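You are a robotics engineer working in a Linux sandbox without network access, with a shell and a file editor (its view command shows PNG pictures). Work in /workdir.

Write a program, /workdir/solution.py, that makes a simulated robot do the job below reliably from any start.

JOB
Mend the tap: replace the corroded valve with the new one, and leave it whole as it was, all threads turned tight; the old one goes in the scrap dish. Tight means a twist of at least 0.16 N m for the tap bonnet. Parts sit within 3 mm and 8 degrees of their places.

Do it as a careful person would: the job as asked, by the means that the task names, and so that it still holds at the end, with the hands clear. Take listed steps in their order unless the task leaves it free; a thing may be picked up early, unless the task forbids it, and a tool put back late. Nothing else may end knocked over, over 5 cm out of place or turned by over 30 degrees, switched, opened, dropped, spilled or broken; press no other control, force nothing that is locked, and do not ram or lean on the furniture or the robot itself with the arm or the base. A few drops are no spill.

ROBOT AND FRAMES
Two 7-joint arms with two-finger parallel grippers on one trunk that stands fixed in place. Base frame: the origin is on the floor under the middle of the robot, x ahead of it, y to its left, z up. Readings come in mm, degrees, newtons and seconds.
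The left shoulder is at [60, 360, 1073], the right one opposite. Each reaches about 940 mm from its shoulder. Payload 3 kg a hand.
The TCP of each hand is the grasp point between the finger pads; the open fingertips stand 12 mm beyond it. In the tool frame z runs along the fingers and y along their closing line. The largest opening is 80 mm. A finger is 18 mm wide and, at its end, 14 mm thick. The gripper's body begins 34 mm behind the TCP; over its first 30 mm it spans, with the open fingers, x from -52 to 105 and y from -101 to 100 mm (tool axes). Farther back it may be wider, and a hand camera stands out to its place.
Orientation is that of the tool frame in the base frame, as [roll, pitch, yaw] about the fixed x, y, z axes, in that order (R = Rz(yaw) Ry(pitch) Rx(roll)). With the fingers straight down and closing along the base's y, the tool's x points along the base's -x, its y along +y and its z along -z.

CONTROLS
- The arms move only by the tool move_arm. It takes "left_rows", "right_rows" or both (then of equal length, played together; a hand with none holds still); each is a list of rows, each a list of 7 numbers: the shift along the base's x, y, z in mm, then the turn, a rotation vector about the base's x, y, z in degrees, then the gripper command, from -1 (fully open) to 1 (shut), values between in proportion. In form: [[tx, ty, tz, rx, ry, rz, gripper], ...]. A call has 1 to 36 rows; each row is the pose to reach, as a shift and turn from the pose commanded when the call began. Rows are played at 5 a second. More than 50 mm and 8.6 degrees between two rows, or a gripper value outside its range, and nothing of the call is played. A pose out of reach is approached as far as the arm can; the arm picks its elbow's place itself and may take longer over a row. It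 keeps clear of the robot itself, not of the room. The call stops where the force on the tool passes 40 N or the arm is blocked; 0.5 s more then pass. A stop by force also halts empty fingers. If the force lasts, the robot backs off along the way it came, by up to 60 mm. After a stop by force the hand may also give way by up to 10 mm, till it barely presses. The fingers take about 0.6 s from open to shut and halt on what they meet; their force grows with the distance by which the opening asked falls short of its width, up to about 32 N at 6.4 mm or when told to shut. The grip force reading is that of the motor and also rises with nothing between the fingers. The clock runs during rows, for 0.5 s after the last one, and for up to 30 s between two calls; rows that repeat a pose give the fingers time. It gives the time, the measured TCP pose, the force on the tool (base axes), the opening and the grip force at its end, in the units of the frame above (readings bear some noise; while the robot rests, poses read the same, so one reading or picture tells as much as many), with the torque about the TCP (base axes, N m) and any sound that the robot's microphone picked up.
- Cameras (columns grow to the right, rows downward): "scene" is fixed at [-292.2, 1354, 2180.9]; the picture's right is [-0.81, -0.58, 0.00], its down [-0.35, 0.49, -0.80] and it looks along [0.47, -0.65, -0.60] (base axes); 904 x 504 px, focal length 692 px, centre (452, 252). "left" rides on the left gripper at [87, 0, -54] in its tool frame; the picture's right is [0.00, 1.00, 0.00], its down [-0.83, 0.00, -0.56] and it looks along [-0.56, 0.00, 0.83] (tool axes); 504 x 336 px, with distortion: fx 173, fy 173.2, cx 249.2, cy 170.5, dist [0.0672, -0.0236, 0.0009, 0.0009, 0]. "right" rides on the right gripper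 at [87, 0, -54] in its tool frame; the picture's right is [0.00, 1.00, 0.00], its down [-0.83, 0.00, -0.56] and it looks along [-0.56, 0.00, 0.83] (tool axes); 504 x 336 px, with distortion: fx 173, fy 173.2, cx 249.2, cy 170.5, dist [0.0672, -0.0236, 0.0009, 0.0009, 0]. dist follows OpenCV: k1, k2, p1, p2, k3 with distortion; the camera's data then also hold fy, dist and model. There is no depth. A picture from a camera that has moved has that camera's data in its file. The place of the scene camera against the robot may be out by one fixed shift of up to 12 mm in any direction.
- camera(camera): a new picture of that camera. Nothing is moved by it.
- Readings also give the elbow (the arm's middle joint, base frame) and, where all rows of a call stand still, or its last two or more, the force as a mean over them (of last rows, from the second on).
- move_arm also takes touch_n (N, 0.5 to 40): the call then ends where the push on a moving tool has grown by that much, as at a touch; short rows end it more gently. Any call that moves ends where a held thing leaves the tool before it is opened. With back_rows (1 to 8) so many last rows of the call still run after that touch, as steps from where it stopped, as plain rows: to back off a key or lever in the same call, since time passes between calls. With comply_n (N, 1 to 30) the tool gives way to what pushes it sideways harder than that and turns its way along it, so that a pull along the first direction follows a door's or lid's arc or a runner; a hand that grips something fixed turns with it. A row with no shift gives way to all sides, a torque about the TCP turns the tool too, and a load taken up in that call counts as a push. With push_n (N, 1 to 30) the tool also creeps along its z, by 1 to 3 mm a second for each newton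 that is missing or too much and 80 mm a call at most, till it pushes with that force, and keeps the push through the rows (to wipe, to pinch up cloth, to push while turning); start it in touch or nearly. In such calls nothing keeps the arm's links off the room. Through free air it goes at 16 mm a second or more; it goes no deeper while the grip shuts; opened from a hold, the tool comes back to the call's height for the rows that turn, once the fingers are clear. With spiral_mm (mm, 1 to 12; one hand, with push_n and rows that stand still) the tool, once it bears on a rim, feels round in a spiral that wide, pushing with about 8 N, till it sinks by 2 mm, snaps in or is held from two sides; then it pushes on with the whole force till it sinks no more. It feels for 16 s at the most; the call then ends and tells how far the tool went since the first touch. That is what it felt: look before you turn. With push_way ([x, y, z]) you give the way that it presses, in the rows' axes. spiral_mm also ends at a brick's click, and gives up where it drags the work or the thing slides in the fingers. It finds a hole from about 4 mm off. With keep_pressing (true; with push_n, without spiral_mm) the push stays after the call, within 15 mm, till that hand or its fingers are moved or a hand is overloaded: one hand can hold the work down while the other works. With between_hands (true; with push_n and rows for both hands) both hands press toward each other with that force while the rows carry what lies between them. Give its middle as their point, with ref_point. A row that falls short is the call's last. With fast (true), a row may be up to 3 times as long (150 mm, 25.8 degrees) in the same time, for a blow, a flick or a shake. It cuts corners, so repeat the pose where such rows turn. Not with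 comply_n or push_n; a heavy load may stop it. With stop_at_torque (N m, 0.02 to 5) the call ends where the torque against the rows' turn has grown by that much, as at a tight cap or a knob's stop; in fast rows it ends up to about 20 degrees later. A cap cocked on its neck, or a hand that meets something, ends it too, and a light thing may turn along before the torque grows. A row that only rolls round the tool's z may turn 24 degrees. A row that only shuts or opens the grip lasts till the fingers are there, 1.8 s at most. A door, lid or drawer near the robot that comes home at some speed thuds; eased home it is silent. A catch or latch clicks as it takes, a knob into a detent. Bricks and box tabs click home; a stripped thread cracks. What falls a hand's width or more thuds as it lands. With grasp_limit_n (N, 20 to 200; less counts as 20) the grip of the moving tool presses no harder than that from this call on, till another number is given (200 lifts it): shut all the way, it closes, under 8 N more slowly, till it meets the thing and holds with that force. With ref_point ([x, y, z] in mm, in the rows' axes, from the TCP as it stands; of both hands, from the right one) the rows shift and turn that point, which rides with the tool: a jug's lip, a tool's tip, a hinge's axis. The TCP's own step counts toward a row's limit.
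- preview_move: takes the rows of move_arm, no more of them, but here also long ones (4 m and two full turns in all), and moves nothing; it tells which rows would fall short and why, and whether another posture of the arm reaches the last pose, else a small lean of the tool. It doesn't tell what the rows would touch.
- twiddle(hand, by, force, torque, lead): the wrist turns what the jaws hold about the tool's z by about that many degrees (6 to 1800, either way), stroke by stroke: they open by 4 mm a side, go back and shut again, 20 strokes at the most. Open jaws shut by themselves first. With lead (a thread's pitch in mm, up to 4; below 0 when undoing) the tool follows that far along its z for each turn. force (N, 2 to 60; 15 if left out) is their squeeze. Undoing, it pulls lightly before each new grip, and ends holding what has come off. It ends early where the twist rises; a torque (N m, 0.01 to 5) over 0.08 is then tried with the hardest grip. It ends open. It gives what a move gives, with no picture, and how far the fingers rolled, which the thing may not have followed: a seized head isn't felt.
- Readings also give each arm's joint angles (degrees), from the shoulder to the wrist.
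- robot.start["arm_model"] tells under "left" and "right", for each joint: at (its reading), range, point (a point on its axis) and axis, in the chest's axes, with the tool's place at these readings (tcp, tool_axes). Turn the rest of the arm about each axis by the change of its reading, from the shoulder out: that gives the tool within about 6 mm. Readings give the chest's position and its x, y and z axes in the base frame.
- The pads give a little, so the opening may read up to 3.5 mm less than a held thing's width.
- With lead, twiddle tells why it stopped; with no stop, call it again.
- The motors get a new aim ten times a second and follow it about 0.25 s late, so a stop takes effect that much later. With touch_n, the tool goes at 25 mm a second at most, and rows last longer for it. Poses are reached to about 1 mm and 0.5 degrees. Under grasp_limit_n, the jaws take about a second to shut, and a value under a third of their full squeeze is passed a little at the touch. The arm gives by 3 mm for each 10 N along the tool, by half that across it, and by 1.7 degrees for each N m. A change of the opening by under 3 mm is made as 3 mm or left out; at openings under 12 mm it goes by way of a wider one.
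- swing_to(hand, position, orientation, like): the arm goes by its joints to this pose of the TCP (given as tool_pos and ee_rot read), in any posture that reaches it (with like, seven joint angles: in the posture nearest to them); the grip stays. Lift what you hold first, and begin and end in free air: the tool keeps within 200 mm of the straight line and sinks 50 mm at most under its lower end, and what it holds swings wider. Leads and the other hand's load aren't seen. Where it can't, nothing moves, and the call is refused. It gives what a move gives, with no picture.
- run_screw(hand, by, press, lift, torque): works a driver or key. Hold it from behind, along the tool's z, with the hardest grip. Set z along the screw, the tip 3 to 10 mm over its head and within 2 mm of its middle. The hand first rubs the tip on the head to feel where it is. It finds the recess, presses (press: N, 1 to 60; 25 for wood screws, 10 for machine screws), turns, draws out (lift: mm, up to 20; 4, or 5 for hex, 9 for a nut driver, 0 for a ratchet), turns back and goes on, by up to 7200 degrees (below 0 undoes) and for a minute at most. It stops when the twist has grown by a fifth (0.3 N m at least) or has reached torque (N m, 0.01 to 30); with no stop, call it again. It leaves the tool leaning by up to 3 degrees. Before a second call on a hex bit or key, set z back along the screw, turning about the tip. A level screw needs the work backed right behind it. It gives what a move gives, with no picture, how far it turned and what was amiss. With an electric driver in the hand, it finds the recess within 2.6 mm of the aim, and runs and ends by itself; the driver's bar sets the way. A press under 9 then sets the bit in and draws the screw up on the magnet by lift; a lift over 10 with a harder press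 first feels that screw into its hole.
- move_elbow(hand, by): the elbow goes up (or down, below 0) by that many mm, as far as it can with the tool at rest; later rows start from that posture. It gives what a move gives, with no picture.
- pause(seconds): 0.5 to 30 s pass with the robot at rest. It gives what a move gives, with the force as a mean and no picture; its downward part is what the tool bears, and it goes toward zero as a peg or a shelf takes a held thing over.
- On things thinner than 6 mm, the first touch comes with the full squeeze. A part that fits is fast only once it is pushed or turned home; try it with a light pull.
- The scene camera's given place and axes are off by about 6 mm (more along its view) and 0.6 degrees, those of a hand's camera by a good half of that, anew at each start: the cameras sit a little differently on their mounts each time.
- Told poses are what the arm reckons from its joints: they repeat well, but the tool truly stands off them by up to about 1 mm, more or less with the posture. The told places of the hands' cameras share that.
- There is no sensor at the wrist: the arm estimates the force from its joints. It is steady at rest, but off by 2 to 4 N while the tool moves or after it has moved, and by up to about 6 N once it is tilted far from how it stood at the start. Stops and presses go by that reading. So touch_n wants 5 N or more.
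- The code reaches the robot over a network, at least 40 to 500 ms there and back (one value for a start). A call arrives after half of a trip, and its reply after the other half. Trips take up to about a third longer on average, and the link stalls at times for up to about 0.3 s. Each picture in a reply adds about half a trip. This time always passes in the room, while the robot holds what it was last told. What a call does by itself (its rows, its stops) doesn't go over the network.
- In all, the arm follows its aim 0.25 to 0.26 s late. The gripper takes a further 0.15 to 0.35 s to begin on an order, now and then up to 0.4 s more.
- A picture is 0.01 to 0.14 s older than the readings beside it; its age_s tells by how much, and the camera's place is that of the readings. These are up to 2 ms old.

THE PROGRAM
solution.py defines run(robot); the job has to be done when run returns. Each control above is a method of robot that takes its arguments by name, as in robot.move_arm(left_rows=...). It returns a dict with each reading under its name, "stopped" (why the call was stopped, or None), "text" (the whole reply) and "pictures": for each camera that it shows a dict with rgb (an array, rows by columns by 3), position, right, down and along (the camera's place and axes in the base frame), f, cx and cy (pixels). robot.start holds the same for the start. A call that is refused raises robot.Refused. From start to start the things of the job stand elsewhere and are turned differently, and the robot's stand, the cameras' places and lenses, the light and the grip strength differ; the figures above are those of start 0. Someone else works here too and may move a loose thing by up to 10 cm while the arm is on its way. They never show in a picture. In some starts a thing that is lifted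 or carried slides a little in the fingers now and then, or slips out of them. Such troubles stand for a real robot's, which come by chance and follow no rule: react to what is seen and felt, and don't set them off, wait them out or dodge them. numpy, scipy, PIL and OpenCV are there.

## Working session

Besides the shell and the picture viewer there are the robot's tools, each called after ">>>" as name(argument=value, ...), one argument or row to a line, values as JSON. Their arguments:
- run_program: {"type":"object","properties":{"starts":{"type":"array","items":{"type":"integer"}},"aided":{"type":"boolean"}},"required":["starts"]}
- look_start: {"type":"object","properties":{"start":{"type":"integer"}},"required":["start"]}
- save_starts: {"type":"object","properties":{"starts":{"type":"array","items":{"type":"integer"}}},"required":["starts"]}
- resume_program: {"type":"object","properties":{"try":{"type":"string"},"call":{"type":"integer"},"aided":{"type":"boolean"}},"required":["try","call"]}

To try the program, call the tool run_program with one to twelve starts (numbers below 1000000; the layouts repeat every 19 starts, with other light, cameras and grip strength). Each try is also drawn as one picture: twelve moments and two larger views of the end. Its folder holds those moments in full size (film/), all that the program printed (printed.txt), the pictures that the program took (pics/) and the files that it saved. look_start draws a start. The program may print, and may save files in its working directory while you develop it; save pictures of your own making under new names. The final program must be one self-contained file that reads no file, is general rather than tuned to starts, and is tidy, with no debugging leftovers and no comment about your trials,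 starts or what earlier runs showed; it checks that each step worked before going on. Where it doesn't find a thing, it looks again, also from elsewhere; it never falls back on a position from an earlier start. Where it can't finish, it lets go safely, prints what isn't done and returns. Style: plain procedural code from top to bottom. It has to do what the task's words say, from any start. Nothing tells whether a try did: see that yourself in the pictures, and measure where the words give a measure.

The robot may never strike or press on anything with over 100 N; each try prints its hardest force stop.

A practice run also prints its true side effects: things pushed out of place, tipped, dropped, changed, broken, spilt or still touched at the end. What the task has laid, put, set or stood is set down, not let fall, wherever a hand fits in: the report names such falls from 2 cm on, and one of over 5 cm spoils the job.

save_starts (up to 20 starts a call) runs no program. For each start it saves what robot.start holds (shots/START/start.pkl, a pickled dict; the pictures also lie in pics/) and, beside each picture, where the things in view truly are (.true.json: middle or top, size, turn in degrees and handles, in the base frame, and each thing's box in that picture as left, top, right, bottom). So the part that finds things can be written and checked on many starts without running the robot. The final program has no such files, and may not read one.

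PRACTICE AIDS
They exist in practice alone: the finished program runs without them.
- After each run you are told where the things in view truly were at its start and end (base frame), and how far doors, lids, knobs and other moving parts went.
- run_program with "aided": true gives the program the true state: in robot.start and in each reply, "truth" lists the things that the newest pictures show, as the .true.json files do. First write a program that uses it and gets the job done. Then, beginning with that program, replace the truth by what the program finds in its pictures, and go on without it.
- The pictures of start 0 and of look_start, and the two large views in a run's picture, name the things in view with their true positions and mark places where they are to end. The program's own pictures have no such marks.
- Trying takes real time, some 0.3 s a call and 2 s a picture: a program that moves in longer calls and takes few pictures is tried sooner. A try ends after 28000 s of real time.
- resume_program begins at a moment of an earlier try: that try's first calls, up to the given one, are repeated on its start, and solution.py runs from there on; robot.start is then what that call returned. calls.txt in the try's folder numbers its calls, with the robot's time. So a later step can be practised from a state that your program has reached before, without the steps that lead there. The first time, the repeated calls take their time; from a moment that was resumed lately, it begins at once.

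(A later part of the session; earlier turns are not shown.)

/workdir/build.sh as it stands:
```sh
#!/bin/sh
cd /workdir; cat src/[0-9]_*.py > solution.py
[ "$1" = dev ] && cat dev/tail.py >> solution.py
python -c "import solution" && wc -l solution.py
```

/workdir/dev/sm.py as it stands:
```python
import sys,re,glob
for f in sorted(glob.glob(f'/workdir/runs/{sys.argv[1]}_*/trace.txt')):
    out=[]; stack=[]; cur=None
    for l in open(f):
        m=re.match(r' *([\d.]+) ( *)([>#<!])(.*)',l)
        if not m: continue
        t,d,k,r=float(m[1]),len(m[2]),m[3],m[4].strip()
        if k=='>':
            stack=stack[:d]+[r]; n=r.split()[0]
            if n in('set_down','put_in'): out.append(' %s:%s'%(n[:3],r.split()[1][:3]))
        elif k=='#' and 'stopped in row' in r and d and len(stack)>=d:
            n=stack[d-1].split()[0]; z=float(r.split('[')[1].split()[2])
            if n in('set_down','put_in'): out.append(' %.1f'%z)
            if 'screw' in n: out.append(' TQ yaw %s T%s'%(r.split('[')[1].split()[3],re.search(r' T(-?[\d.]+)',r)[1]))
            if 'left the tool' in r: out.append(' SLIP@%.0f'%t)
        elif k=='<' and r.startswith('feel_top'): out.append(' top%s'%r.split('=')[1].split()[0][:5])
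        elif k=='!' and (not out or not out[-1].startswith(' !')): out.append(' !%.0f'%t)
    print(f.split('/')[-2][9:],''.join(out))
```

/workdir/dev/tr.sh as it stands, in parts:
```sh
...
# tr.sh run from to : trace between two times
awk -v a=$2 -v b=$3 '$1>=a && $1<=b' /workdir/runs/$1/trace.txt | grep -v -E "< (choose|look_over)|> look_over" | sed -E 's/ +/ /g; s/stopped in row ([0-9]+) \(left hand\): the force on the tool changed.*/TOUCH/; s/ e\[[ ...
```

```bash
cd /workdir && awk '/> screw_down_bonnet/,/> draw_back/' runs/021_start111/trace.txt | grep -v -E "shut_at|> grip" | sed -E 's/ +/ /g; s/ e\[[^]]*\]//' | tail -36 | cut -c1-160; python dev/sm.py 021
```

```text
 522.6 #345 [-0.3 -0.4 130.3 -117.0 -0.2] g11.9 F[-1.7 -0.8 2.5] T0.02 
 523.3 #346 [-0.4 -0.3 130.3 -135.1 -0.2] g11.9 F[-1.0 -0.6 2.7] T0.02 
 525.1 #347 [-0.2 -0.1 129.1 -135.1 -0.1] g69.7 F[-1.1 -0.9 0.1] T-0.08 
 529.9 #348 [-0.5 -0.3 128.9 29.5 -0.3] g69.7 F[-1.8 0.7 0.4] T0.02 
 531.1 #349 [-0.7 -0.4 127.8 45.0 0.2] g69.7 F[-0.7 -0.6 -0.9] T0.10 
 532.6 #350 [-0.1 -0.6 129.4 45.0 0.2] g12.2 F[-1.6 -0.2 1.3] T0.08 
 535.0 #351 [0.2 0.3 128.9 -117.3 -0.2] g12.1 F[2.8 0.6 2.5] T-0.13 
 535.8 #352 [0.4 0.3 128.9 -135.0 -0.0] g12.1 F[1.7 1.3 2.7] T0.03 
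 537.8 #353 [0.1 -0.0 128.6 -135.3 0.0] g70.4 F[-1.0 -0.6 -0.2] T-0.04 
 542.6 #354 [0.2 0.2 127.6 29.6 -0.1] g70.4 F[-0.4 2.4 -0.8] T0.04 
 543.7 #355 [-0.0 0.1 127.7 44.9 -0.1] g70.4 F[-0.2 -0.4 0.1] T-0.04 
 545.3 #356 [0.1 -0.0 129.1 44.9 -0.1] g12.1 F[-0.2 -0.2 2.9] T-0.08 
 547.7 #357 [-0.2 -0.0 128.3 -117.1 -0.2] g12.1 F[-1.2 0.8 3.4] T0.14 
 548.4 #358 [-0.2 0.1 128.2 -135.3 -0.2] g12.1 F[-1.3 0.9 2.4] T-0.11 
 550.0 #359 [-0.8 -0.2 127.5 -135.2 -0.1] g69.8 F[-1.4 0.1 -1.7] T0.11 
 554.8 #360 [-0.3 0.1 127.1 29.6 -0.2] g69.8 F[-1.0 -0.7 1.4] T0.00 
 556.0 #361 [-0.8 0.4 127.1 45.2 -0.2] g69.8 F[-0.5 0.0 0.3] T0.02 
 557.5 #362 [-0.2 -0.2 128.6 45.1 -0.2] g11.9 F[-1.8 -0.6 3.2] T-0.04 
 559.1 #363 [-0.2 -0.1 128.2 -39.9 -0.2] g11.9 F[-0.8 2.7 1.6] T0.09 
 564.6 #364 [-0.0 -0.3 128.3 -92.5 -0.2] e g12.1 F[-1.0 2.0 0.2] T0.20 stopped in row 23 (left hand): the torque grew by the amount stopped in row 23 (left hand
 566.4 #365 [-0.0 -0.4 128.3 -92.7 -0.2] g70.0 F[-0.8 2.4 -0.7] T-0.02 
 567.4 #366 [-0.0 -0.4 128.4 -92.7 -0.2] g70.0 F[-0.8 2.4 -0.7] T-0.02 
 569.0 #367 [-0.0 -0.4 128.4 -92.4 -0.2] g12.1 F[-0.7 2.2 -0.7] T0.14 
 570.0 #368 [-0.0 -0.1 128.4 -93.7 -0.2] e g12.4 F[-0.1 -0.5 -0.4] T0.30 stopped in row 3 (left hand): the torque grew by the amount stopped in row 3 (left hand
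 570.0 > let_go bonnet
 571.4 #369 [-0.1 -0.3 128.4 -94.4 -0.2] g69.7 F[0.1 -0.6 -0.9] T-0.13 
 572.3 #370 [-0.0 -0.4 158.0 -94.4 -0.2] g69.7 F[0.3 -1.1 -1.1] T-0.14 
 572.3 > feel_top 140 130
 573.1 #371 [-0.4 -0.2 168.2 -94.4 -0.2] g69.7 F[2.6 -0.4 -0.5] T-0.19 
 574.7 #372 [-0.1 -0.7 168.6 -0.3 0.0] g69.7 F[-0.3 -0.3 0.3] T0.02 
 575.4 #373 [-0.3 0.1 157.7 -0.8 0.0] g69.7 F[-1.5 -0.9 0.2] T-0.09 
 576.8 #374 [-0.5 0.0 158.8 -0.8 0.0] g0.0 F[-1.2 -1.0 0.0] T-0.20 
 579.0 #375 [0.1 -0.4 146.1 -0.8 0.0] e g0.0 F[-1.4 -0.9 0.9] T0.03 stopped in row 6 (left hand): the force on the tool changed stopped in row 6 (left hand): th
 579.7 #376 [-0.3 -0.4 153.6 -0.8 0.0] g0.0 F[-1.1 0.1 0.2] T-0.20 
 579.7 < feel_top = 134.10 (0.0s)
 579.7 > draw_back 100
102  !211
109  set:(-1 57.6 top89.90 set:(-2 21.3 top102.1 set:(-4 41.8 put:new 93.4 top102.0 put:gui 92.4 top89.80 put:bon 133.9 top140.0 TQ yaw -88.4 T-0.07 TQ yaw -93.7 T0.31 TQ yaw -95.9 T0.14 top134.0
111  set:(-6 58.2 top89.90 set:(-2 21.0 top102.0 set:(-1 41.1 set:(-1 35.8 put:new 94.1 top102.1 put:gui 92.7 top90.00 put:bon 135.5 top140.2 TQ yaw -92.5 T0.20 TQ yaw -93.7 T0.30 top134.1
3  TQ yaw 45.1 T-0.07 TQ yaw 44.9 T0.00 TQ yaw 45.4 T0.10 set:(-1 58.0 top89.90 set:(-1 21.0 top102.1 set:(-1 41.5 set:(-8 35.7 put:new 93.9 top101.8 put:gui 92.7 top89.80 put:bon 134.5 top139.7 TQ yaw -91.6 T0.23 TQ yaw -92.7 T0.41 top133.7
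```

```bash
cd /workdir && sed -i "s/if 'screw' in n:/if 'screw_down' in n:/; s/out.append(' %s:%s'%(n\[:3\],r.split()\[1\]\[:3\]))/out.append(' set' if n=='set_down' else ' put:'+r.split()[1][:3])/" dev/sm.py && ./build.sh dev
```

```text
1081 solution.py
```

>>> run_program(
  starts=[102,113,114,115,116,117,118,119,120,121,122,123],
  aided=true,
)

```text
start 102: the program ran to its end; ended at 547 s after 339 calls; force stops 0; side effects: none; picture: runs/022_start102/film.png
truly, at the start (base frame, mm): new valve middle [535.0, 99.0, 762.0], turned -25.0 degrees; tap bonnet middle [680.0, 140.0, 842.0], turned -90.0 degrees; scrap top [647.0, -111.0, 744.0], turned -171.0 degrees; scrap dish middle [647.0, -111.0, 751.0], turned -171.0 degrees; tap leaflet middle [863.0, 10.0, 873.0], turned -91.0 degrees
truly, at the end (base frame, mm): new valve middle [680.0, 140.0, 820.0], turned -19.0 degrees; guide bush middle [680.0, 140.0, 820.0], turned -90.0 degrees; tap bonnet middle [680.0, 140.0, 842.0], turned -91.0 degrees; corroded valve middle [647.0, -112.0, 766.0], turned -105.0 degrees; scrap top [647.0, -111.0, 744.0], turned -171.0 degrees; tap leaflet middle [863.0, 10.0, 873.0], turned -91.0 degrees; scrap dish middle [647.0, -111.0, 751.0], turned -171.0 degrees; siphon leaflet middle [871.0, 490.0, 873.0], turned 90.0 degrees
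Mishap: the jaws did not close on the bonnet.
The tap is mended.

start 113: the program ran to its end; ended at 495 s after 312 calls; force stops 0; side effects: none; picture: runs/022_start113/film.png
truly, at the start (base frame, mm): new valve middle [569.0, -143.0, 762.0], turned 129.0 degrees; tap bonnet middle [680.0, 90.0, 842.0], turned -90.0 degrees; scrap top [710.0, -180.0, 744.0], turned -90.0 degrees; scrap dish middle [710.0, -180.0, 751.0], turned -90.0 degrees; tap leaflet middle [875.0, -79.0, 873.0], turned -90.0 degrees
truly, at the end (base frame, mm): new valve middle [680.0, 90.0, 820.0], turned 130.0 degrees; guide bush middle [680.0, 90.0, 820.0], turned -90.0 degrees; tap bonnet middle [680.0, 90.0, 842.0], turned -91.0 degrees; corroded valve middle [701.0, -172.0, 766.0], turned -105.0 degrees; scrap top [710.0, -180.0, 744.0], turned -90.0 degrees; tap leaflet middle [875.0, -79.0, 873.0], turned -90.0 degrees; scrap dish middle [710.0, -180.0, 751.0], turned -90.0 degrees; siphon leaflet middle [871.0, 440.0, 873.0], turned 90.0 degrees; square iron post middle [1070.0, 15.0, 813.0], turned 90.0 degrees
The tap is mended.

start 114: the program ran to its end; ended at 742 s after 457 calls; force stops 0; side effects: none; picture: runs/022_start114/film.png
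truly, at the start (base frame, mm): new valve middle [651.0, 87.0, 762.0], turned -177.0 degrees; tap bonnet middle [730.0, 140.0, 842.0], turned -90.0 degrees; scrap top [684.0, -100.0, 744.0], turned -83.0 degrees; scrap dish middle [684.0, -100.0, 751.0], turned -83.0 degrees
truly, at the end (base frame, mm): new valve middle [730.0, 140.0, 820.0], turned 104.0 degrees; guide bush middle [730.0, 140.0, 820.0], turned -112.0 degrees; tap bonnet middle [730.0, 140.0, 842.0], turned -91.0 degrees; corroded valve middle [675.0, -91.0, 766.0], turned -105.0 degrees; scrap top [684.0, -101.0, 744.0], turned -83.0 degrees; tap leaflet middle [872.0, 36.0, 873.0], turned -91.0 degrees; scrap dish middle [684.0, -101.0, 751.0], turned -83.0 degrees; siphon leaflet middle [921.0, 490.0, 873.0], turned 90.0 degrees; square iron post middle [1120.0, 65.0, 813.0], turned 90.0 degrees
Mishap: the new valve slipped out of the fingers.
Mishap: the jaws did not close on the bonnet.
The tap is mended.

start 115: the program ran to its end; ended at 588 s after 339 calls; force stops 0; side effects: none; picture: runs/022_start115/film.png
truly, at the start (base frame, mm): new valve middle [590.0, -20.0, 762.0], turned 103.0 degrees; tap bonnet middle [730.0, 140.0, 842.0], turned -90.0 degrees; scrap top [753.0, -70.0, 744.0], turned -88.0 degrees; scrap dish middle [753.0, -70.0, 751.0], turned -88.0 degrees
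truly, at the end (base frame, mm): new valve middle [730.0, 139.0, 820.0], turned 104.0 degrees; guide bush middle [730.0, 140.0, 820.0], turned -90.0 degrees; tap bonnet middle [730.0, 140.0, 842.0], turned -91.0 degrees; corroded valve middle [747.0, -73.0, 766.0], turned -105.0 degrees; scrap top [753.0, -70.0, 744.0], turned -88.0 degrees; tap leaflet middle [939.0, -1.0, 873.0], turned -87.0 degrees; scrap dish middle [753.0, -70.0, 751.0], turned -88.0 degrees; siphon leaflet middle [921.0, 490.0, 873.0], turned 90.0 degrees; square iron post middle [1120.0, 65.0, 813.0], turned 90.0 degrees
Mishap: the jaws did not close on the bonnet.
The tap is mended.

start 116: the program ran to its end; ended at 818 s after 480 calls; force stops 0; side effects: none; picture: runs/022_start116/film.png
truly, at the start (base frame, mm): new valve middle [546.0, 11.0, 762.0], turned 55.0 degrees; tap bonnet middle [680.0, 190.0, 842.0], turned -90.0 degrees; scrap top [710.0, -80.0, 744.0], turned -90.0 degrees; scrap dish middle [710.0, -80.0, 751.0], turned -90.0 degrees; tap leaflet middle [890.0, 82.0, 873.0], turned -93.0 degrees
truly, at the end (base frame, mm): new valve middle [680.0, 190.0, 820.0], turned 56.0 degrees; guide bush middle [681.0, 190.0, 820.0], turned -95.0 degrees; tap bonnet middle [680.0, 190.0, 842.0], turned -91.0 degrees; corroded valve middle [704.0, -82.0, 766.0], turned -104.0 degrees; scrap top [710.0, -80.0, 744.0], turned -90.0 degrees; tap leaflet middle [890.0, 82.0, 873.0], turned -93.0 degrees; scrap dish middle [710.0, -80.0, 751.0], turned -90.0 degrees; siphon leaflet middle [871.0, 540.0, 873.0], turned 90.0 degrees
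Mishap: the guide bush does not go down to its seat.
Mishap: the jaws did not close on the bonnet.
Mishap: the jaws did not close on the bonnet.
Mishap: the jaws did not close on the bonnet.
Mishap: the jaws did not close on the bonnet.
Mishap: the jaws did not close on the bonnet.
Mishap: the jaws did not close on the bonnet.
Stopped: too many mishaps. Not done: screw the bonnet tight.

start 117: the program ran to its end; ended at 643 s after 404 calls; force stops 0; side effects: none; picture: runs/022_start117/film.png
truly, at the start (base frame, mm): new valve middle [451.0, 114.0, 762.0], turned 153.0 degrees; tap bonnet middle [380.0, 90.0, 842.0], turned -90.0 degrees; scrap top [410.0, -180.0, 744.0], turned -90.0 degrees; siphon flask middle [770.0, -160.0, 823.0], turned -90.0 degrees; tap leaflet middle [587.0, -23.0, 873.0], turned -87.0 degrees; ice tube middle [770.0, -80.0, 786.0], turned -90.0 degrees; siphon leaflet middle [571.0, 440.0, 873.0], turned 90.0 degrees; parts holder middle [770.0, -78.0, 768.0], turned 90.0 degrees; square iron post middle [770.0, 15.0, 813.0], turned 90.0 degrees; tube stopper middle [770.0, -33.0, 757.0], turned -90.0 degrees
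truly, at the end (base frame, mm): new valve middle [380.0, 90.0, 820.0], turned 104.0 degrees; guide bush middle [380.0, 91.0, 820.0], turned -90.0 degrees; tap bonnet middle [380.0, 90.0, 842.0], turned -91.0 degrees; corroded valve middle [389.0, -192.0, 766.0], turned -93.0 degrees; scrap top [410.0, -180.0, 744.0], turned -90.0 degrees; tap leaflet middle [587.0, -23.0, 873.0], turned -87.0 degrees; scrap dish middle [410.0, -180.0, 751.0], turned -90.0 degrees; siphon leaflet middle [571.0, 440.0, 873.0], turned 90.0 degrees
Mishap: the new valve slipped out of the fingers.
Mishap: the new valve slipped out of the fingers.
The tap is mended.

start 118: the program ran to its end; ended at 641 s after 408 calls; force stops 0; side effects: none; picture: runs/022_start118/film.png
truly, at the start (base frame, mm): new valve middle [628.0, -58.0, 762.0], turned 116.0 degrees; tap bonnet middle [686.0, 78.0, 842.0], turned -135.0 degrees; scrap top [454.0, -56.0, 744.0], turned -4.0 degrees; tap leaflet middle [701.0, -180.0, 873.0], turned -137.0 degrees; scrap dish middle [454.0, -56.0, 751.0], turned -4.0 degrees
truly, at the end (base frame, mm): new valve middle [686.0, 78.0, 820.0], turned 57.0 degrees; guide bush middle [686.0, 78.0, 820.0], turned -137.0 degrees; tap bonnet middle [686.0, 78.0, 842.0], turned -135.0 degrees; corroded valve middle [454.0, -56.0, 766.0], turned -161.0 degrees; scrap top [454.0, -56.0, 744.0], turned -4.0 degrees; tap leaflet middle [701.0, -180.0, 873.0], turned -137.0 degrees; scrap dish middle [454.0, -56.0, 751.0], turned -4.0 degrees; siphon leaflet middle [1069.0, 190.0, 873.0], turned 45.0 degrees; square iron post middle [909.0, -251.0, 813.0], turned 45.0 degrees
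Mishap: the corroded valve slipped out of the fingers.
The tap is mended.

start 119: the program ran to its end; ended at 538 s after 329 calls; force stops 0; side effects: none; picture: runs/022_start119/film.png
truly, at the start (base frame, mm): new valve middle [590.0, 8.0, 762.0], turned -74.0 degrees; tap bonnet middle [630.0, 140.0, 842.0], turned -90.0 degrees; scrap top [660.0, -130.0, 744.0], turned -90.0 degrees; tap leaflet middle [843.0, 7.0, 873.0], turned -88.0 degrees; scrap dish middle [660.0, -130.0, 751.0], turned -90.0 degrees
truly, at the end (base frame, mm): new valve middle [630.0, 140.0, 820.0], turned 0.0 degrees; guide bush middle [630.0, 140.0, 820.0], turned -89.0 degrees; tap bonnet middle [630.0, 140.0, 842.0], turned -90.0 degrees; corroded valve middle [655.0, -132.0, 766.0], turned -105.0 degrees; scrap top [660.0, -130.0, 744.0], turned -90.0 degrees; tap leaflet middle [843.0, 7.0, 873.0], turned -88.0 degrees; scrap dish middle [660.0, -130.0, 751.0], turned -90.0 degrees; siphon leaflet middle [821.0, 490.0, 873.0], turned 90.0 degrees
Mishap: the jaws did not close on the bonnet.
The tap is mended.

start 120: the program ran to its end; ended at 519 s after 320 calls; force stops 0; side effects: none; picture: runs/022_start120/film.png
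truly, at the start (base frame, mm): new valve middle [605.0, 56.0, 762.0], turned -168.0 degrees; tap bonnet middle [730.0, 140.0, 842.0], turned -90.0 degrees; scrap top [684.0, -120.0, 744.0], turned -63.0 degrees; scrap dish middle [684.0, -120.0, 751.0], turned -63.0 degrees; tap leaflet middle [883.0, 17.0, 873.0], turned -85.0 degrees
truly, at the end (base frame, mm): new valve middle [730.0, 140.0, 820.0], turned 147.0 degrees; guide bush middle [731.0, 140.0, 820.0], turned -90.0 degrees; tap bonnet middle [730.0, 140.0, 842.0], turned -91.0 degrees; corroded valve middle [684.0, -120.0, 766.0], turned -105.0 degrees; scrap top [684.0, -120.0, 744.0], turned -63.0 degrees; tap leaflet middle [883.0, 17.0, 873.0], turned -85.0 degrees; scrap dish middle [684.0, -120.0, 751.0], turned -63.0 degrees; siphon leaflet middle [921.0, 490.0, 873.0], turned 90.0 degrees
The tap is mended.

start 121: the program ran to its end; ended at 511 s after 310 calls; force stops 0; side effects: none; picture: runs/022_start121/film.png
truly, at the start (base frame, mm): new valve middle [535.0, 99.0, 762.0], turned -25.0 degrees; tap bonnet middle [680.0, 140.0, 842.0], turned -90.0 degrees; scrap top [647.0, -111.0, 744.0], turned -171.0 degrees; scrap dish middle [647.0, -111.0, 751.0], turned -171.0 degrees; tap leaflet middle [863.0, 10.0, 873.0], turned -91.0 degrees
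truly, at the end (base frame, mm): new valve middle [680.0, 140.0, 820.0], turned -24.0 degrees; guide bush middle [681.0, 140.0, 820.0], turned -90.0 degrees; tap bonnet middle [680.0, 140.0, 842.0], turned -91.0 degrees; corroded valve middle [658.0, -115.0, 766.0], turned -105.0 degrees; scrap top [648.0, -112.0, 744.0], turned -171.0 degrees; tap leaflet middle [863.0, 10.0, 873.0], turned -91.0 degrees; scrap dish middle [648.0, -112.0, 751.0], turned -171.0 degrees; siphon leaflet middle [871.0, 490.0, 873.0], turned 90.0 degrees
The tap is mended.

start 122: the program ran to its end; ended at 581 s after 341 calls; force stops 0; side effects: none; picture: runs/022_start122/film.png
truly, at the start (base frame, mm): new valve middle [671.0, 29.0, 762.0], turned -166.0 degrees; tap bonnet middle [730.0, 140.0, 842.0], turned -90.0 degrees; scrap top [715.0, -75.0, 744.0], turned -44.0 degrees; scrap dish middle [715.0, -75.0, 751.0], turned -44.0 degrees; tap leaflet middle [947.0, 8.0, 873.0], turned -91.0 degrees
truly, at the end (base frame, mm): new valve middle [730.0, 140.0, 820.0], turned 59.0 degrees; guide bush middle [730.0, 140.0, 820.0], turned -88.0 degrees; tap bonnet middle [730.0, 140.0, 842.0], turned -90.0 degrees; corroded valve middle [714.0, -75.0, 766.0], turned -105.0 degrees; scrap top [715.0, -75.0, 744.0], turned -44.0 degrees; tap leaflet middle [947.0, 8.0, 873.0], turned -91.0 degrees; scrap dish middle [715.0, -75.0, 751.0], turned -44.0 degrees; siphon leaflet middle [921.0, 490.0, 873.0], turned 90.0 degrees
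The tap is mended.

start 123: the program ran to its end; ended at 396 s after 267 calls; force stops 0; side effects: none; picture: runs/022_start123/film.png
truly, at the start (base frame, mm): new valve middle [600.0, 52.0, 762.0], turned -92.0 degrees; tap bonnet middle [730.0, 140.0, 842.0], turned -90.0 degrees; scrap top [658.0, -116.0, 744.0], turned 177.0 degrees; scrap dish middle [658.0, -116.0, 751.0], turned 177.0 degrees; tap leaflet middle [880.0, -36.0, 873.0], turned -90.0 degrees
truly, at the end (base frame, mm): new valve middle [669.0, 121.0, 750.0], turned -71.0 degrees; guide bush middle [711.0, 420.0, 749.0], turned -90.0 degrees; tap bonnet middle [629.0, 242.0, 772.0], turned -92.0 degrees; corroded valve middle [669.0, -122.0, 766.0], turned -94.0 degrees; scrap top [658.0, -116.0, 744.0], turned 177.0 degrees; scrap dish middle [658.0, -116.0, 751.0], turned 177.0 degrees; tap leaflet middle [880.0, -36.0, 873.0], turned -90.0 degrees
Mishap: the new valve slipped out of the fingers.
Mishap: the fingers met something on their way down.
Mishap: the fingers met something on their way down.
Mishap: the fingers met something on their way down.
Mishap: the fingers met something on their way down.
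Mishap: the fingers met something on their way down.
Stopped: too many mishaps. Not done: put in the new valve; put back the guide bush; put on the bonnet; screw the bonnet tight.
```

```bash
cd /workdir && python dev/sm.py 022; awk '/> fit guide bush/,0' runs/022_start116/trace.txt | grep -v -E "shut_at|look_over|< choose|> attempt|< find|CAM" | sed -E 's/ +/ /g; s/ e\[[^]]*\]//; s/stopped in row ([0-9]+) \(left hand\): the force on the tool changed.*/TOUCH/; s/ T-?[0-9.]+//' | cut -c1-110 | sed -n 12,130p
```

```text
102  set 58.4 top90.20 set 21.6 top102.0 set 40.9 put:new 93.3 top102.3 put:gui 99.5 top97.40 top90.20 put:bon 134.4 top140.4 TQ yaw -93.8 T0.43 TQ yaw -101.8 T0.70 !523 TQ yaw -92.3 T0.70 top134.4
113  set 57.8 top89.90 set 21.0 top101.7 set 41.1 put:new 94.8 top101.6 put:gui 92.9 top89.70 put:bon 134.2 top139.8 TQ yaw -89.9 T-0.46 TQ yaw -92.1 T0.12 top134.0
114  set 58.4 top90.00 set 21.5 top101.9 set 41.0 set 35.8 put:new 107.8 SLIP@315 !315 put:new 94.3 top101.9 put:gui 102.7 top97.40 top90.00 !476 put:bon 134.7 top139.9 TQ yaw -91.8 T0.37 TQ yaw -92.0 T0.41 TQ yaw -91.9 T0.40 TQ yaw -91.8 T0.34 TQ yaw -92.0 T0.38 top134.1
115  set 58.2 top89.80 set 21.4 top102.1 set 40.9 put:new 93.6 top101.8 put:gui 92.7 top90.20 put:bon 134.9 top140.0 TQ yaw -91.5 T0.01 TQ yaw -94.0 T0.18 TQ yaw -104.1 T0.70 !562 TQ yaw -93.0 T0.70 top134.1
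116  set 57.6 top90.00 set 20.8 top102.0 set 41.3 put:new 94.1 top101.9 put:gui 99.3 top97.20 top97.10 top97.20 top97.20 top97.40 !446 set 22.0 put:gui 99.7 top96.90 top90.00 put:bon 134.6 top140.2 TQ yaw -97.7 T0.33 TQ yaw -101.9 T0.53 !720 TQ yaw -104.6 T0.46 !736 TQ yaw -98.0 T0.41 TQ yaw -117.5 T0.57 !759 TQ yaw -100.9 T0.38 !776 TQ yaw -101.5 T0.48 !792 TQ yaw -120.4 T0.61 !815
117  set 58.3 top90.00 set 21.1 top102.2 set 42.0 set 36.3 put:new 128.0 SLIP@302 !302 put:new 106.9 SLIP@341 !341 put:new 93.6 top101.9 put:gui 92.7 top89.80 put:bon 134.3 top140.1 TQ yaw -92.5 T0.26 TQ yaw -95.5 T0.48 top133.9
118  set 58.5 top90.00 set 20.8 top102.0 set 135.1 SLIP@217 !217 top101.9 set 40.6 set 36.1 put:new 93.7 top102.1 put:gui 92.4 top90.10 put:bon 141.4 top140.0 TQ yaw -90.9 T0.26 TQ yaw -91.1 T0.29 TQ yaw -91.2 T0.38 TQ yaw -91.1 T0.23 TQ yaw -91.0 T0.32 top134.0
119  set 58.0 top90.00 set 21.1 top102.1 set 41.8 put:new 93.8 top102.0 put:gui 92.4 top90.10 !355 put:bon 133.1 top140.1 TQ yaw -91.6 T0.14 TQ yaw -92.2 T0.27 top134.0
120  set 57.6 top89.80 set 21.6 top102.0 set 40.6 put:new 111.1 113.7 93.6 top101.8 put:gui 92.3 top90.00 put:bon 134.3 top139.8 TQ yaw -93.6 T0.15 TQ yaw -94.1 T0.01 top133.9
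121  set 57.9 top89.70 set 21.2 top102.0 set 40.9 put:new 93.3 top101.9 put:gui 92.3 top89.70 put:bon 134.2 top140.0 TQ yaw -91.4 T0.21 TQ yaw -91.9 T0.30 top133.9
122  set 57.9 top89.70 set 21.3 top102.0 set 41.2 set 35.5 put:new 93.9 top102.0 put:gui 92.7 top89.90 put:bon 134.6 top139.9 TQ yaw -84.8 T0.15 TQ yaw -91.4 T0.33 TQ yaw -92.2 T0.40 top134.1
123  set 57.9 top90.00 set 21.4 top102.0 set 42.0 put:new 127.6 SLIP@280 !280
 324.6 #190 [-19.4 240.4 93.7 -90.3 -0.1] g45.5 F[1.6 -0.3 -0.1] 
 325.5 #191 [-18.8 240.8 61.4 -90.1 -0.1] g45.5 F[0.2 -0.4 1.4] 
 328.1 #192 [-18.8 240.6 26.1 -90.1 -0.1] g45.5 F[0.2 -0.2 1.3] 
 329.1 #193 [-19.0 240.6 26.2 -90.1 -0.1] g45.5 F[0.1 -0.2 1.4] 
 331.0 #194 [-19.0 240.6 26.2 -90.1 -0.1] g23.0 F[0.0 -0.2 1.4] 
 331.0 > centre guide bush (-19.57 241.10 21.50 -90.00 0) (-19.57 241.10 21.50 0.00 0)
 331.0 > grip guide bush (-19.57 241.10 21.50 -90.00 0) 24
 332.4 #195 [-19.0 240.6 26.2 -90.1 -0.1] g46.0 F[0.0 -0.2 1.4] 
 333.6 #196 [-18.9 240.6 21.3 -90.1 -0.1] g46.0 F[0.1 0.0 0.3] 
 335.5 #197 [-18.9 240.7 21.4 -90.1 -0.1] g23.2 F[0.1 0.0 0.3] 
 335.5 > grip guide bush (-19.57 241.10 21.50 0.00 0) 24
 336.9 #198 [-18.9 240.7 21.4 -90.1 -0.1] g46.2 F[0.1 0.0 0.3] 
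 338.9 #199 [-18.7 240.5 21.2 -0.0 0.1] g46.2 F[-0.6 -0.5 0.6] 
 341.0 #200 [-18.7 240.7 21.2 -0.2 0.1] g23.2 F[-0.6 -0.4 0.5] 
 341.0 > put_in guide bush
 342.7 #201 [-19.8 241.2 136.7 -0.2 0.0] g23.2 F[-0.2 0.3 0.1] 
 345.5 #202 [0.1 0.5 137.0 -0.2 0.0] g23.2 F[-1.1 0.5 -0.6] 
 346.9 #203 [0.0 0.1 137.4 -0.2 0.1] g23.2 F[-0.9 0.6 -0.5] 
 352.1 #204 [0.6 -1.1 99.3 -0.2 0.1] e g23.2 F[-1.0 -0.2 1.3] TOUCH
 352.1 > let_go guide bush
 353.5 #205 [0.6 -1.1 99.2 -0.2 0.1] g45.3 F[-1.1 -0.2 1.2] 
 354.5 #206 [0.3 0.0 127.9 -0.2 0.1] g45.3 F[0.8 -0.6 -1.2] 
 354.5 > over_seat guide bush
 354.5 > feel_top 112 86 14
 355.5 #207 [0.7 -0.5 129.3 -0.2 0.1] g45.3 F[1.7 -0.5 -0.2] 
 356.9 #208 [0.7 -0.5 129.2 -0.2 0.1] g14.3 F[1.7 -0.5 -0.2] 
 359.9 #209 [0.7 -0.8 109.2 -0.2 0.1] e g14.3 F[0.1 0.0 1.6] TOUCH
 360.9 #210 [0.6 -0.5 116.3 -0.2 0.0] g14.3 F[0.4 -0.4 -0.7] 
 360.9 < feel_top = 97.20 (0.0s)
 360.9 < over_seat = 7.20 (0.0s)
 360.9 > centre guide bush (0 0 99.70 -90 0) (0 0 99.70 0 0)
 360.9 > grip guide bush (0 0 99.70 -90 0) 24
 362.3 #211 [0.7 -0.6 116.5 -0.2 0.1] g46.2 F[0.4 -0.4 -0.6] 
 363.3 #212 [0.7 -0.2 133.9 -0.2 0.0] g46.2 F[1.5 0.5 0.3] 
 365.1 #213 [0.8 -0.4 134.2 -90.5 -0.2] g46.2 F[-0.8 -1.3 0.7] 
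 367.6 #214 [0.9 -0.7 99.0 -90.0 -0.2] g46.2 F[-0.7 0.8 1.0] 
 368.6 #215 [1.0 -0.7 99.2 -90.0 -0.2] g46.2 F[-0.7 0.8 1.0] 
 370.5 #216 [0.6 -0.7 99.4 -90.0 -0.2] g23.2 F[-0.5 0.3 1.2] 
 370.5 > grip guide bush (0 0 99.70 0 0) 24
 372.1 #217 [0.6 -0.7 99.4 -90.0 -0.2] g46.2 F[-0.4 0.3 1.2] 
 374.1 #218 [0.5 -0.1 99.6 -0.1 -0.2] g46.2 F[-0.1 -0.2 0.7] 
 376.0 #219 [0.5 0.1 99.4 -0.2 -0.3] g23.5 F[-0.2 -0.1 0.7] 
 376.0 > let_go guide bush
 377.2 #220 [0.5 0.0 99.4 -0.2 -0.3] g45.5 F[-0.1 -0.2 0.7] 
 378.2 #221 [0.6 0.2 128.9 -0.1 -0.1] g45.5 F[0.0 -0.6 -0.5] 
 378.2 > over_seat guide bush
 378.2 > feel_top 112 86 14
 379.2 #222 [0.7 0.0 129.1 -0.2 -0.1] g45.5 F[-0.3 -0.6 0.1] 
 380.8 #223 [0.7 0.0 129.1 -0.2 -0.1] g13.6 F[-0.2 -0.5 0.1] 
 383.8 #224 [0.8 -0.9 109.1 -0.2 -0.1] e g13.6 F[1.1 1.1 0.3] TOUCH
 384.8 #225 [0.2 -0.9 115.8 -0.2 -0.2] g13.6 F[1.1 0.4 -1.2] 
 384.8 < feel_top = 97.10 (0.0s)
 384.8 < over_seat = 7.10 (0.0s)
 384.8 > centre guide bush (0 0 99.60 -90 0) (0 0 99.60 0 0)
 384.8 > grip guide bush (0 0 99.60 -90 0) 24
 386.2 #226 [0.9 -0.1 116.5 -0.2 -0.1] g45.5 F[0.7 0.8 -1.1] 
 387.2 #227 [0.5 0.3 133.7 -0.2 -0.2] g45.5 F[0.4 0.7 0.8] 
 389.1 #228 [0.2 -0.3 134.3 -90.2 0.1] g45.5 F[-1.0 0.7 -0.3] 
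 391.7 #229 [0.5 -0.4 99.1 -90.0 0.1] g45.5 F[-0.4 -0.7 1.2] 
 392.7 #230 [0.5 -0.4 99.3 -90.0 0.1] g45.5 F[-0.4 -0.8 1.4] 
 394.8 #231 [0.5 -0.4 99.2 -90.0 0.1] g23.2 F[-0.7 -0.5 1.0] 
 394.8 > grip guide bush (0 0 99.60 0 0) 24
 396.1 #232 [0.5 -0.4 99.2 -90.0 0.1] g46.2 F[-0.7 -0.4 1.1] 
 398.1 #233 [0.7 -0.1 99.3 0.1 0.1] g46.2 F[0.4 -0.4 0.4] 
 400.0 #234 [0.8 0.0 99.2 -0.0 0.1] g23.5 F[0.5 -0.4 0.4] 
 400.0 > let_go guide bush
 401.4 #235 [0.8 0.0 99.3 -0.0 0.1] g45.3 F[0.5 -0.3 0.4] 
 402.4 #236 [0.9 -0.5 129.7 -0.0 0.1] g45.3 F[0.4 2.0 0.8] 
 402.4 > over_seat guide bush
 402.4 > feel_top 112 86 14
 403.4 #237 [0.7 -0.8 128.3 -0.0 0.1] g45.3 F[0.0 2.9 0.6] 
 404.8 #238 [0.6 -0.8 128.5 -0.0 0.1] g14.5 F[0.0 2.9 0.6] 
 407.8 #239 [1.5 -0.8 109.2 -0.0 0.1] e g14.5 F[0.1 0.0 -0.2] TOUCH
 408.8 #240 [0.2 -0.3 116.7 -0.0 0.0] g14.5 F[1.3 0.0 -1.4] 
 408.8 < feel_top = 97.20 (0.0s)
 408.8 < over_seat = 7.20 (0.0s)
 408.8 > centre guide bush (0 0 99.70 -90 0) (0 0 99.70 0 0)
 408.8 > grip guide bush (0 0 99.70 -90 0) 24
 410.2 #241 [0.3 -0.3 116.8 -0.0 0.0] g46.5 F[1.3 0.0 -1.3] 
 411.2 #242 [0.2 -0.4 134.1 -0.0 0.0] g46.5 F[-0.2 -0.8 -0.7] 
 413.0 #243 [0.6 -0.5 134.2 -90.4 -0.3] g46.5 F[-0.5 -0.7 -0.1] 
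 415.5 #244 [0.6 -0.4 99.4 -89.9 -0.2] g46.5 F[-0.4 0.5 1.7] 
 416.5 #245 [0.7 -0.4 99.3 -89.9 -0.2] g46.5 F[-0.4 0.5 1.7] 
 417.9 #246 [0.7 -0.4 99.3 -89.9 -0.2] g23.2 F[0.2 0.9 1.8] 
 417.9 > grip guide bush (0 0 99.70 0 0) 24
 419.3 #247 [0.6 -0.4 99.3 -89.9 -0.2] g46.2 F[0.3 0.8 1.9] 
 421.3 #248 [0.2 -0.7 99.6 0.2 0.2] g46.2 F[-0.4 0.4 1.1] 
 423.4 #249 [0.2 -0.4 99.6 0.1 0.2] g23.5 F[-0.5 0.9 1.1] 
 423.4 > let_go guide bush
 424.8 #250 [0.2 -0.4 99.6 0.1 0.2] g45.5 F[-0.4 0.4 1.1] 
 425.8 #251 [0.8 -0.4 129.1 0.1 0.2] g45.5 F[-0.2 0.6 -0.9] 
 425.8 > over_seat guide bush
 425.8 > feel_top 112 86 14
 426.8 #252 [0.6 -0.8 128.4 0.1 0.2] g45.5 F[0.7 0.7 0.3] 
 428.2 #253 [0.7 -0.8 128.5 0.1 0.2] g14.5 F[0.8 0.7 0.2] 
 431.2 #254 [1.3 -1.2 109.2 0.1 0.2] e g14.5 F[0.7 -0.4 0.6] TOUCH
 432.3 #255 [0.6 -0.2 116.9 0.1 0.1] g14.5 F[-0.4 0.5 0.5] 
 432.3 < feel_top = 97.20 (0.0s)
 432.3 < over_seat = 7.20 (0.0s)
 432.3 > take_from_tap guide bush 0
 432.3 > over_seat guide bush
 432.3 > feel_top 112 86 14
 433.3 #256 [0.8 0.1 129.2 0.1 0.2] g14.5 F[0.0 -1.4 -0.4] 
 436.3 #257 [0.7 -0.8 109.4 0.1 0.2] e g14.5 F[1.3 -1.1 0.7] TOUCH
 437.3 #258 [0.3 -0.8 116.7 0.1 0.1] g14.5 F[-0.3 0.7 -0.6] 
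 437.3 < feel_top = 97.40 (0.0s)
 437.3 < over_seat = 7.40 (0.0s)
 437.3 > grip guide bush (0 0 99.90 0 0) 24
 438.9 #259 [0.5 -0.8 116.9 0.1 0.2] g46.5 F[-0.2 0.6 -0.5] 
 440.0 #260 [0.4 -0.5 133.9 0.1 0.2] g46.5 F[1.0 0.2 1.5] 
 442.6 #261 [0.2 -0.3 99.2 0.1 0.1] g46.5 F[1.0 0.4 0.0] 
 443.6 #262 [0.2 -0.4 99.4 0.1 0.2] g46.5 F[1.0 0.4 0.1] 
 445.5 #263 [0.2 -0.4 99.3 0.1 0.2] g23.5 F[1.1 0.3 0.1] 
 445.5 < take_from_tap = True (0.0s)
 445.5 ! fit Mishap('the guide bush does not go down to its seat')
 445.5 > draw_back 30
 446.8 #264 [0.5 -0.4 129.5 0.1 0.2] g23.5 F[1.3 1.1 1.7] 
 446.8 > fit guide bush
 446.8 > fetch guide bush
```

```bash
cd /workdir && cat > dev/seg.sh <<'E'
#!/bin/sh
# seg.sh run t0 t1 : calls between two times, short
awk -v a=$2 -v b=$3 '$1>=a && $1<=b' /workdir/runs/$1/trace.txt | grep -v -E "shut_at|look_over|> attempt|! attempt" | sed -E 's/ +/ /g; s/ e\[[^]]*\]//; s/stopped in row ([0-9]+) \(left hand\): the force on the tool changed.*/TOUCH/; s/stopped in row ([0-9]+) \(left hand\): the torque.*/TQ/; s/stopped in row ([0-9]+) \(left hand\): the held.*/SLIP/; s/ F\[[^]]*\]//; s/scrap dish \[[^;]*;?//; s/ \([0-9.]+s\)//' | cut -c1-${4:-170}
E
chmod +x dev/seg.sh; dev/seg.sh 022_start123 274 330 220
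```

```text
 275.1 #166 [-129.8 -88.7 36.0 29.8 0.0] g30.3 T0.23 
 276.8 #167 [-129.9 -88.8 36.0 30.0 0.0] g8.3 T0.27 
 276.8 > put_in new valve
 278.4 #168 [-130.2 -88.3 127.5 30.0 0.0] g8.3 T0.31 
 280.4 #169 [-0.8 -0.4 127.6 -0.2 -0.3] e g0.0 T0.07 SLIP
 280.4 ! put_in Mishap('the new valve slipped out of the fingers')
 280.4 ! fit Mishap('the new valve slipped out of the fingers')
 280.4 > draw_back 30
 281.8 #170 [-1.1 -0.6 127.4 -0.1 -0.2] g21.9 T0.07 
 282.7 #171 [-1.2 -0.3 156.9 -0.1 -0.3] g21.9 T0.19 
 282.7 > fit new valve
 282.7 > over_seat new valve
 282.7 > feel_top 124 98 0
 283.6 #172 [-0.4 0.4 141.3 -0.1 -0.2] g21.9 T0.18 
 285.0 #173 [-0.5 0.7 140.7 -0.1 -0.2] g0.0 T0.27 
 288.4 #174 [-0.3 0.5 109.7 -0.1 -0.2] g0.0 T0.18 
 289.3 #175 [-0.4 0.6 117.2 -0.1 -0.3] g0.0 T0.15 
 289.3 > fetch new valve
 289.3 > locate new valve
 291.0 #176 [-0.4 0.5 117.5 -0.1 -0.2] g79.7 T0.20 
 291.0 < choose list160 arr 80 = (0 69.04)
 292.8 #178 [-1.2 -0.7 190.0 -0.1 -0.2] g79.7 T0.13 
 292.8 #179 CAM13 new valve [-61.2 -18.8 9.5] y-70 t107; guide bush [-19.7 280.3 8.5] y-89 t0; tap bonnet [-100.4 100.1 31.5] y-89 t0; corroded valve [-60.7 -261.8 25.5] y-93 t0; 
 292.8 < find new valve (view) True = (0.81 [-60.6 -19.3 7.0 182.5 97.0])
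 292.8 < choose list160 arr 80 = (0 25.97)
 295.0 #181 [-61.1 -19.2 189.5 14.7 -0.4] g79.7 T0.18 
 296.8 #182 [-60.5 -19.1 103.6 14.6 -0.5] g79.7 T0.19 
 296.8 #183 CAM14 new valve [-61.2 -18.8 9.5] y-70 t107; guide bush [-19.7 280.3 8.5] y-89 t0; tap bonnet [-100.4 100.1 31.5] y-89 t0; corroded valve [-60.7 -261.8 25.5] y-93 t0; 
 296.8 < find new valve (view) True = (0.83 [-58.6 -18.2 7.0 184.7 97.0])
 296.8 < choose list160 arr 80 = (0 13.97)
 300.2 #185 [-59.1 -18.3 103.5 -55.3 -0.4] g79.7 T0.28 
 301.3 #186 [-59.1 -18.3 103.5 -55.3 -0.4] g79.7 T0.29 
 301.3 #187 CAM15 new valve [-61.2 -18.8 9.5] y-70 t107; tap bonnet [-100.4 100.1 31.5] y-89 t0; corroded valve [-60.7 -261.8 25.5] y-93 t0; 
 301.3 < find new valve (view) True = (0.84 [-59.7 -20.0 7.0 178.9 97.0])
 301.3 < find new valve (view view) True = (0.80 [-59.9 -18.9 7.0 182.1 97.0])
 301.3 < locate = [-59.9 -18.9 7.0 182.1 97.0]
 301.3 < choose list38 [8.5 6.5 7.8 5.8 7.2 5.2 6.5 4.5 5.8 4.2] 30 (new valve) = (21 -27.00)
 301.3 > pick_up new valve
 301.3 < choose list32 [11.6 12.6 12.6 13.6 13.6 14.9 7.5 5.1 9.4 10.4] list32 (new valve) = (11 3.78)
 301.3 > grip new valve (-72.82 -19.35 15.35 2.10 20) 8
 304.1 #190 [-59.1 -18.3 103.4 -55.3 -0.4] g30.4 T0.28 
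 306.6 #191 [-72.7 -19.4 104.0 1.8 19.6] g30.4 T0.18 
 307.8 #192 [-73.2 -19.6 50.9 1.8 19.6] g30.4 T0.16 
 309.9 #193 [-72.6 -20.3 31.6 1.8 19.6] e g30.4 T0.17 TOUCH
 309.9 ! grip Mishap('the fingers met something on their way down')
 309.9 ! pick_up Mishap('the fingers met something on their way down')
 309.9 ! fetch Mishap('the fingers met something on their way down')
 309.9 ! fit Mishap('the fingers met something on their way down')
 309.9 > draw_back 30
 311.0 #194 [-72.3 -19.3 32.0 1.8 19.5] g52.4 T0.13 
 312.0 #195 [-73.2 -19.4 61.9 1.8 19.6] g52.4 T0.26 
 312.0 > fit new valve
 312.0 > fetch new valve
 312.0 > locate new valve
 313.5 #196 [-73.0 -19.7 62.2 1.8 19.6] g80.1 T0.27 
 313.5 < choose list160 arr 80 = (0 25.97)
 314.9 #198 [-73.3 -19.1 104.7 1.8 19.6] g80.1 T0.22 
 316.4 #199 [-60.0 -18.7 104.2 14.7 -0.3] g80.1 T0.02 
 317.5 #200 [-60.1 -18.4 104.6 14.7 -0.3] g80.1 T0.16 
 317.5 #201 CAM16 new valve [-61.2 -18.8 9.5] y-70 t107; guide bush [-19.7 280.3 8.5] y-89 t0; tap bonnet [-100.4 101.1 31.5] y-89 t0; corroded valve [-60.7 -261.8 25.5] y-93 t0; 
 317.5 < find new valve (view) True = (0.82 [-58.5 -17.9 7.0 184.4 97.0])
 317.5 < choose list160 arr 80 = (0 13.97)
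 321.0 #203 [-59.1 -17.7 104.4 -55.4 -0.5] g80.1 T0.17 
 322.1 #204 [-59.0 -17.4 104.4 -55.1 -0.5] g80.1 T0.20 
 322.1 #205 CAM17 new valve [-61.2 -18.8 9.5] y-70 t107; tap bonnet [-100.4 101.1 31.5] y-89 t0; corroded valve [-60.7 -261.8 25.5] y-93 t0; 
 322.1 < find new valve (view) True = (0.84 [-59.8 -20.1 7.0 178.8 97.0])
 322.1 < find new valve (view view) True = (0.79 [-59.7 -18.9 7.0 182.4 97.0])
 322.1 < locate = [-59.7 -18.9 7.0 182.4 97.0]
 322.1 < choose list38 [8.5 6.5 7.8 5.8 7.2 5.2 6.5 4.5 5.8 4.2] 30 (new valve) = (21 -27.00)
 322.1 > pick_up new valve
 322.1 < choose list32 [11.6 12.6 12.6 13.6 13.6 14.9 7.5 5.1 9.4 10.4] list32 (new valve) = (11 3.78)
 322.1 > grip new valve (-72.58 -19.43 15.35 2.44 20) 8
 324.9 #208 [-58.3 -17.8 104.6 -55.1 -0.4] g29.9 T0.23 
 327.3 #209 [-72.3 -19.2 105.1 2.2 19.9] g29.9 T0.31 
 328.4 #210 [-72.4 -19.4 51.2 1.9 19.8] g29.9 T0.27 
```

```bash
cd /workdir && grep -h "torque grew" runs/02[0-2]_*/trace.txt | sed -E 's/.*\[[^ ]+ [^ ]+ [^ ]+ ([^ ]+) [^ ]+\] e g([0-9.]+) F\[[^]]*\] T([-0-9.]+).*/\1 \2 \3/' | sort -n | tr '\n' ';'
```

```text
-120.4 23.2 0.61;-117.5 21.9 0.57;-104.6 16.3 0.46;-104.1 16.2 0.70;-101.9 15.2 0.53;-101.8 15.1 0.70;-101.5 15.0 0.48;-100.9 14.7 0.38;-98.0 13.8 0.41;-97.7 13.8 0.33;-95.9 13.2 0.14;-95.5 13.0 0.48;-94.1 12.9 0.01;-94.0 12.7 0.18;-93.8 12.4 0.43;-93.7 12.4 0.30;-93.7 12.5 0.31;-93.6 12.7 0.15;-93.0 12.1 0.70;-92.7 12.1 0.41;-92.5 12.1 0.20;-92.5 12.2 0.26;-92.3 11.6 0.70;-92.3 12.2 0.30;-92.2 12.2 0.40;-92.2 12.3 0.27;-92.1 11.9 0.27;-92.1 12.1 0.12;-92.0 11.7 0.38;-92.0 11.7 0.41;-91.9 11.7 0.40;-91.9 11.9 0.30;-91.9 12.0 0.12;-91.8 11.7 0.34;-91.8 11.7 0.37;-91.8 11.9 0.03;-91.6 12.1 0.23;-91.6 12.3 0.14;-91.5 11.9 0.22;-91.5 12.0 0.01;-91.4 11.9 0.21;-91.4 11.9 0.23;-91.4 12.1 0.33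;-91.2 11.6 0.38;-91.2 11.9 -0.03;-91.2 12.1 0.14;-91.1 11.6 0.23;-91.1 11.6 0.29;-91.0 11.6 0.32;-90.9 11.6 0.26;-90.9 11.8 -0.01;-90.7 11.9 -0.19;-89.9 12.1 -0.46;-88.4 12.5 -0.07;-84.8 11.9 0.15;
```

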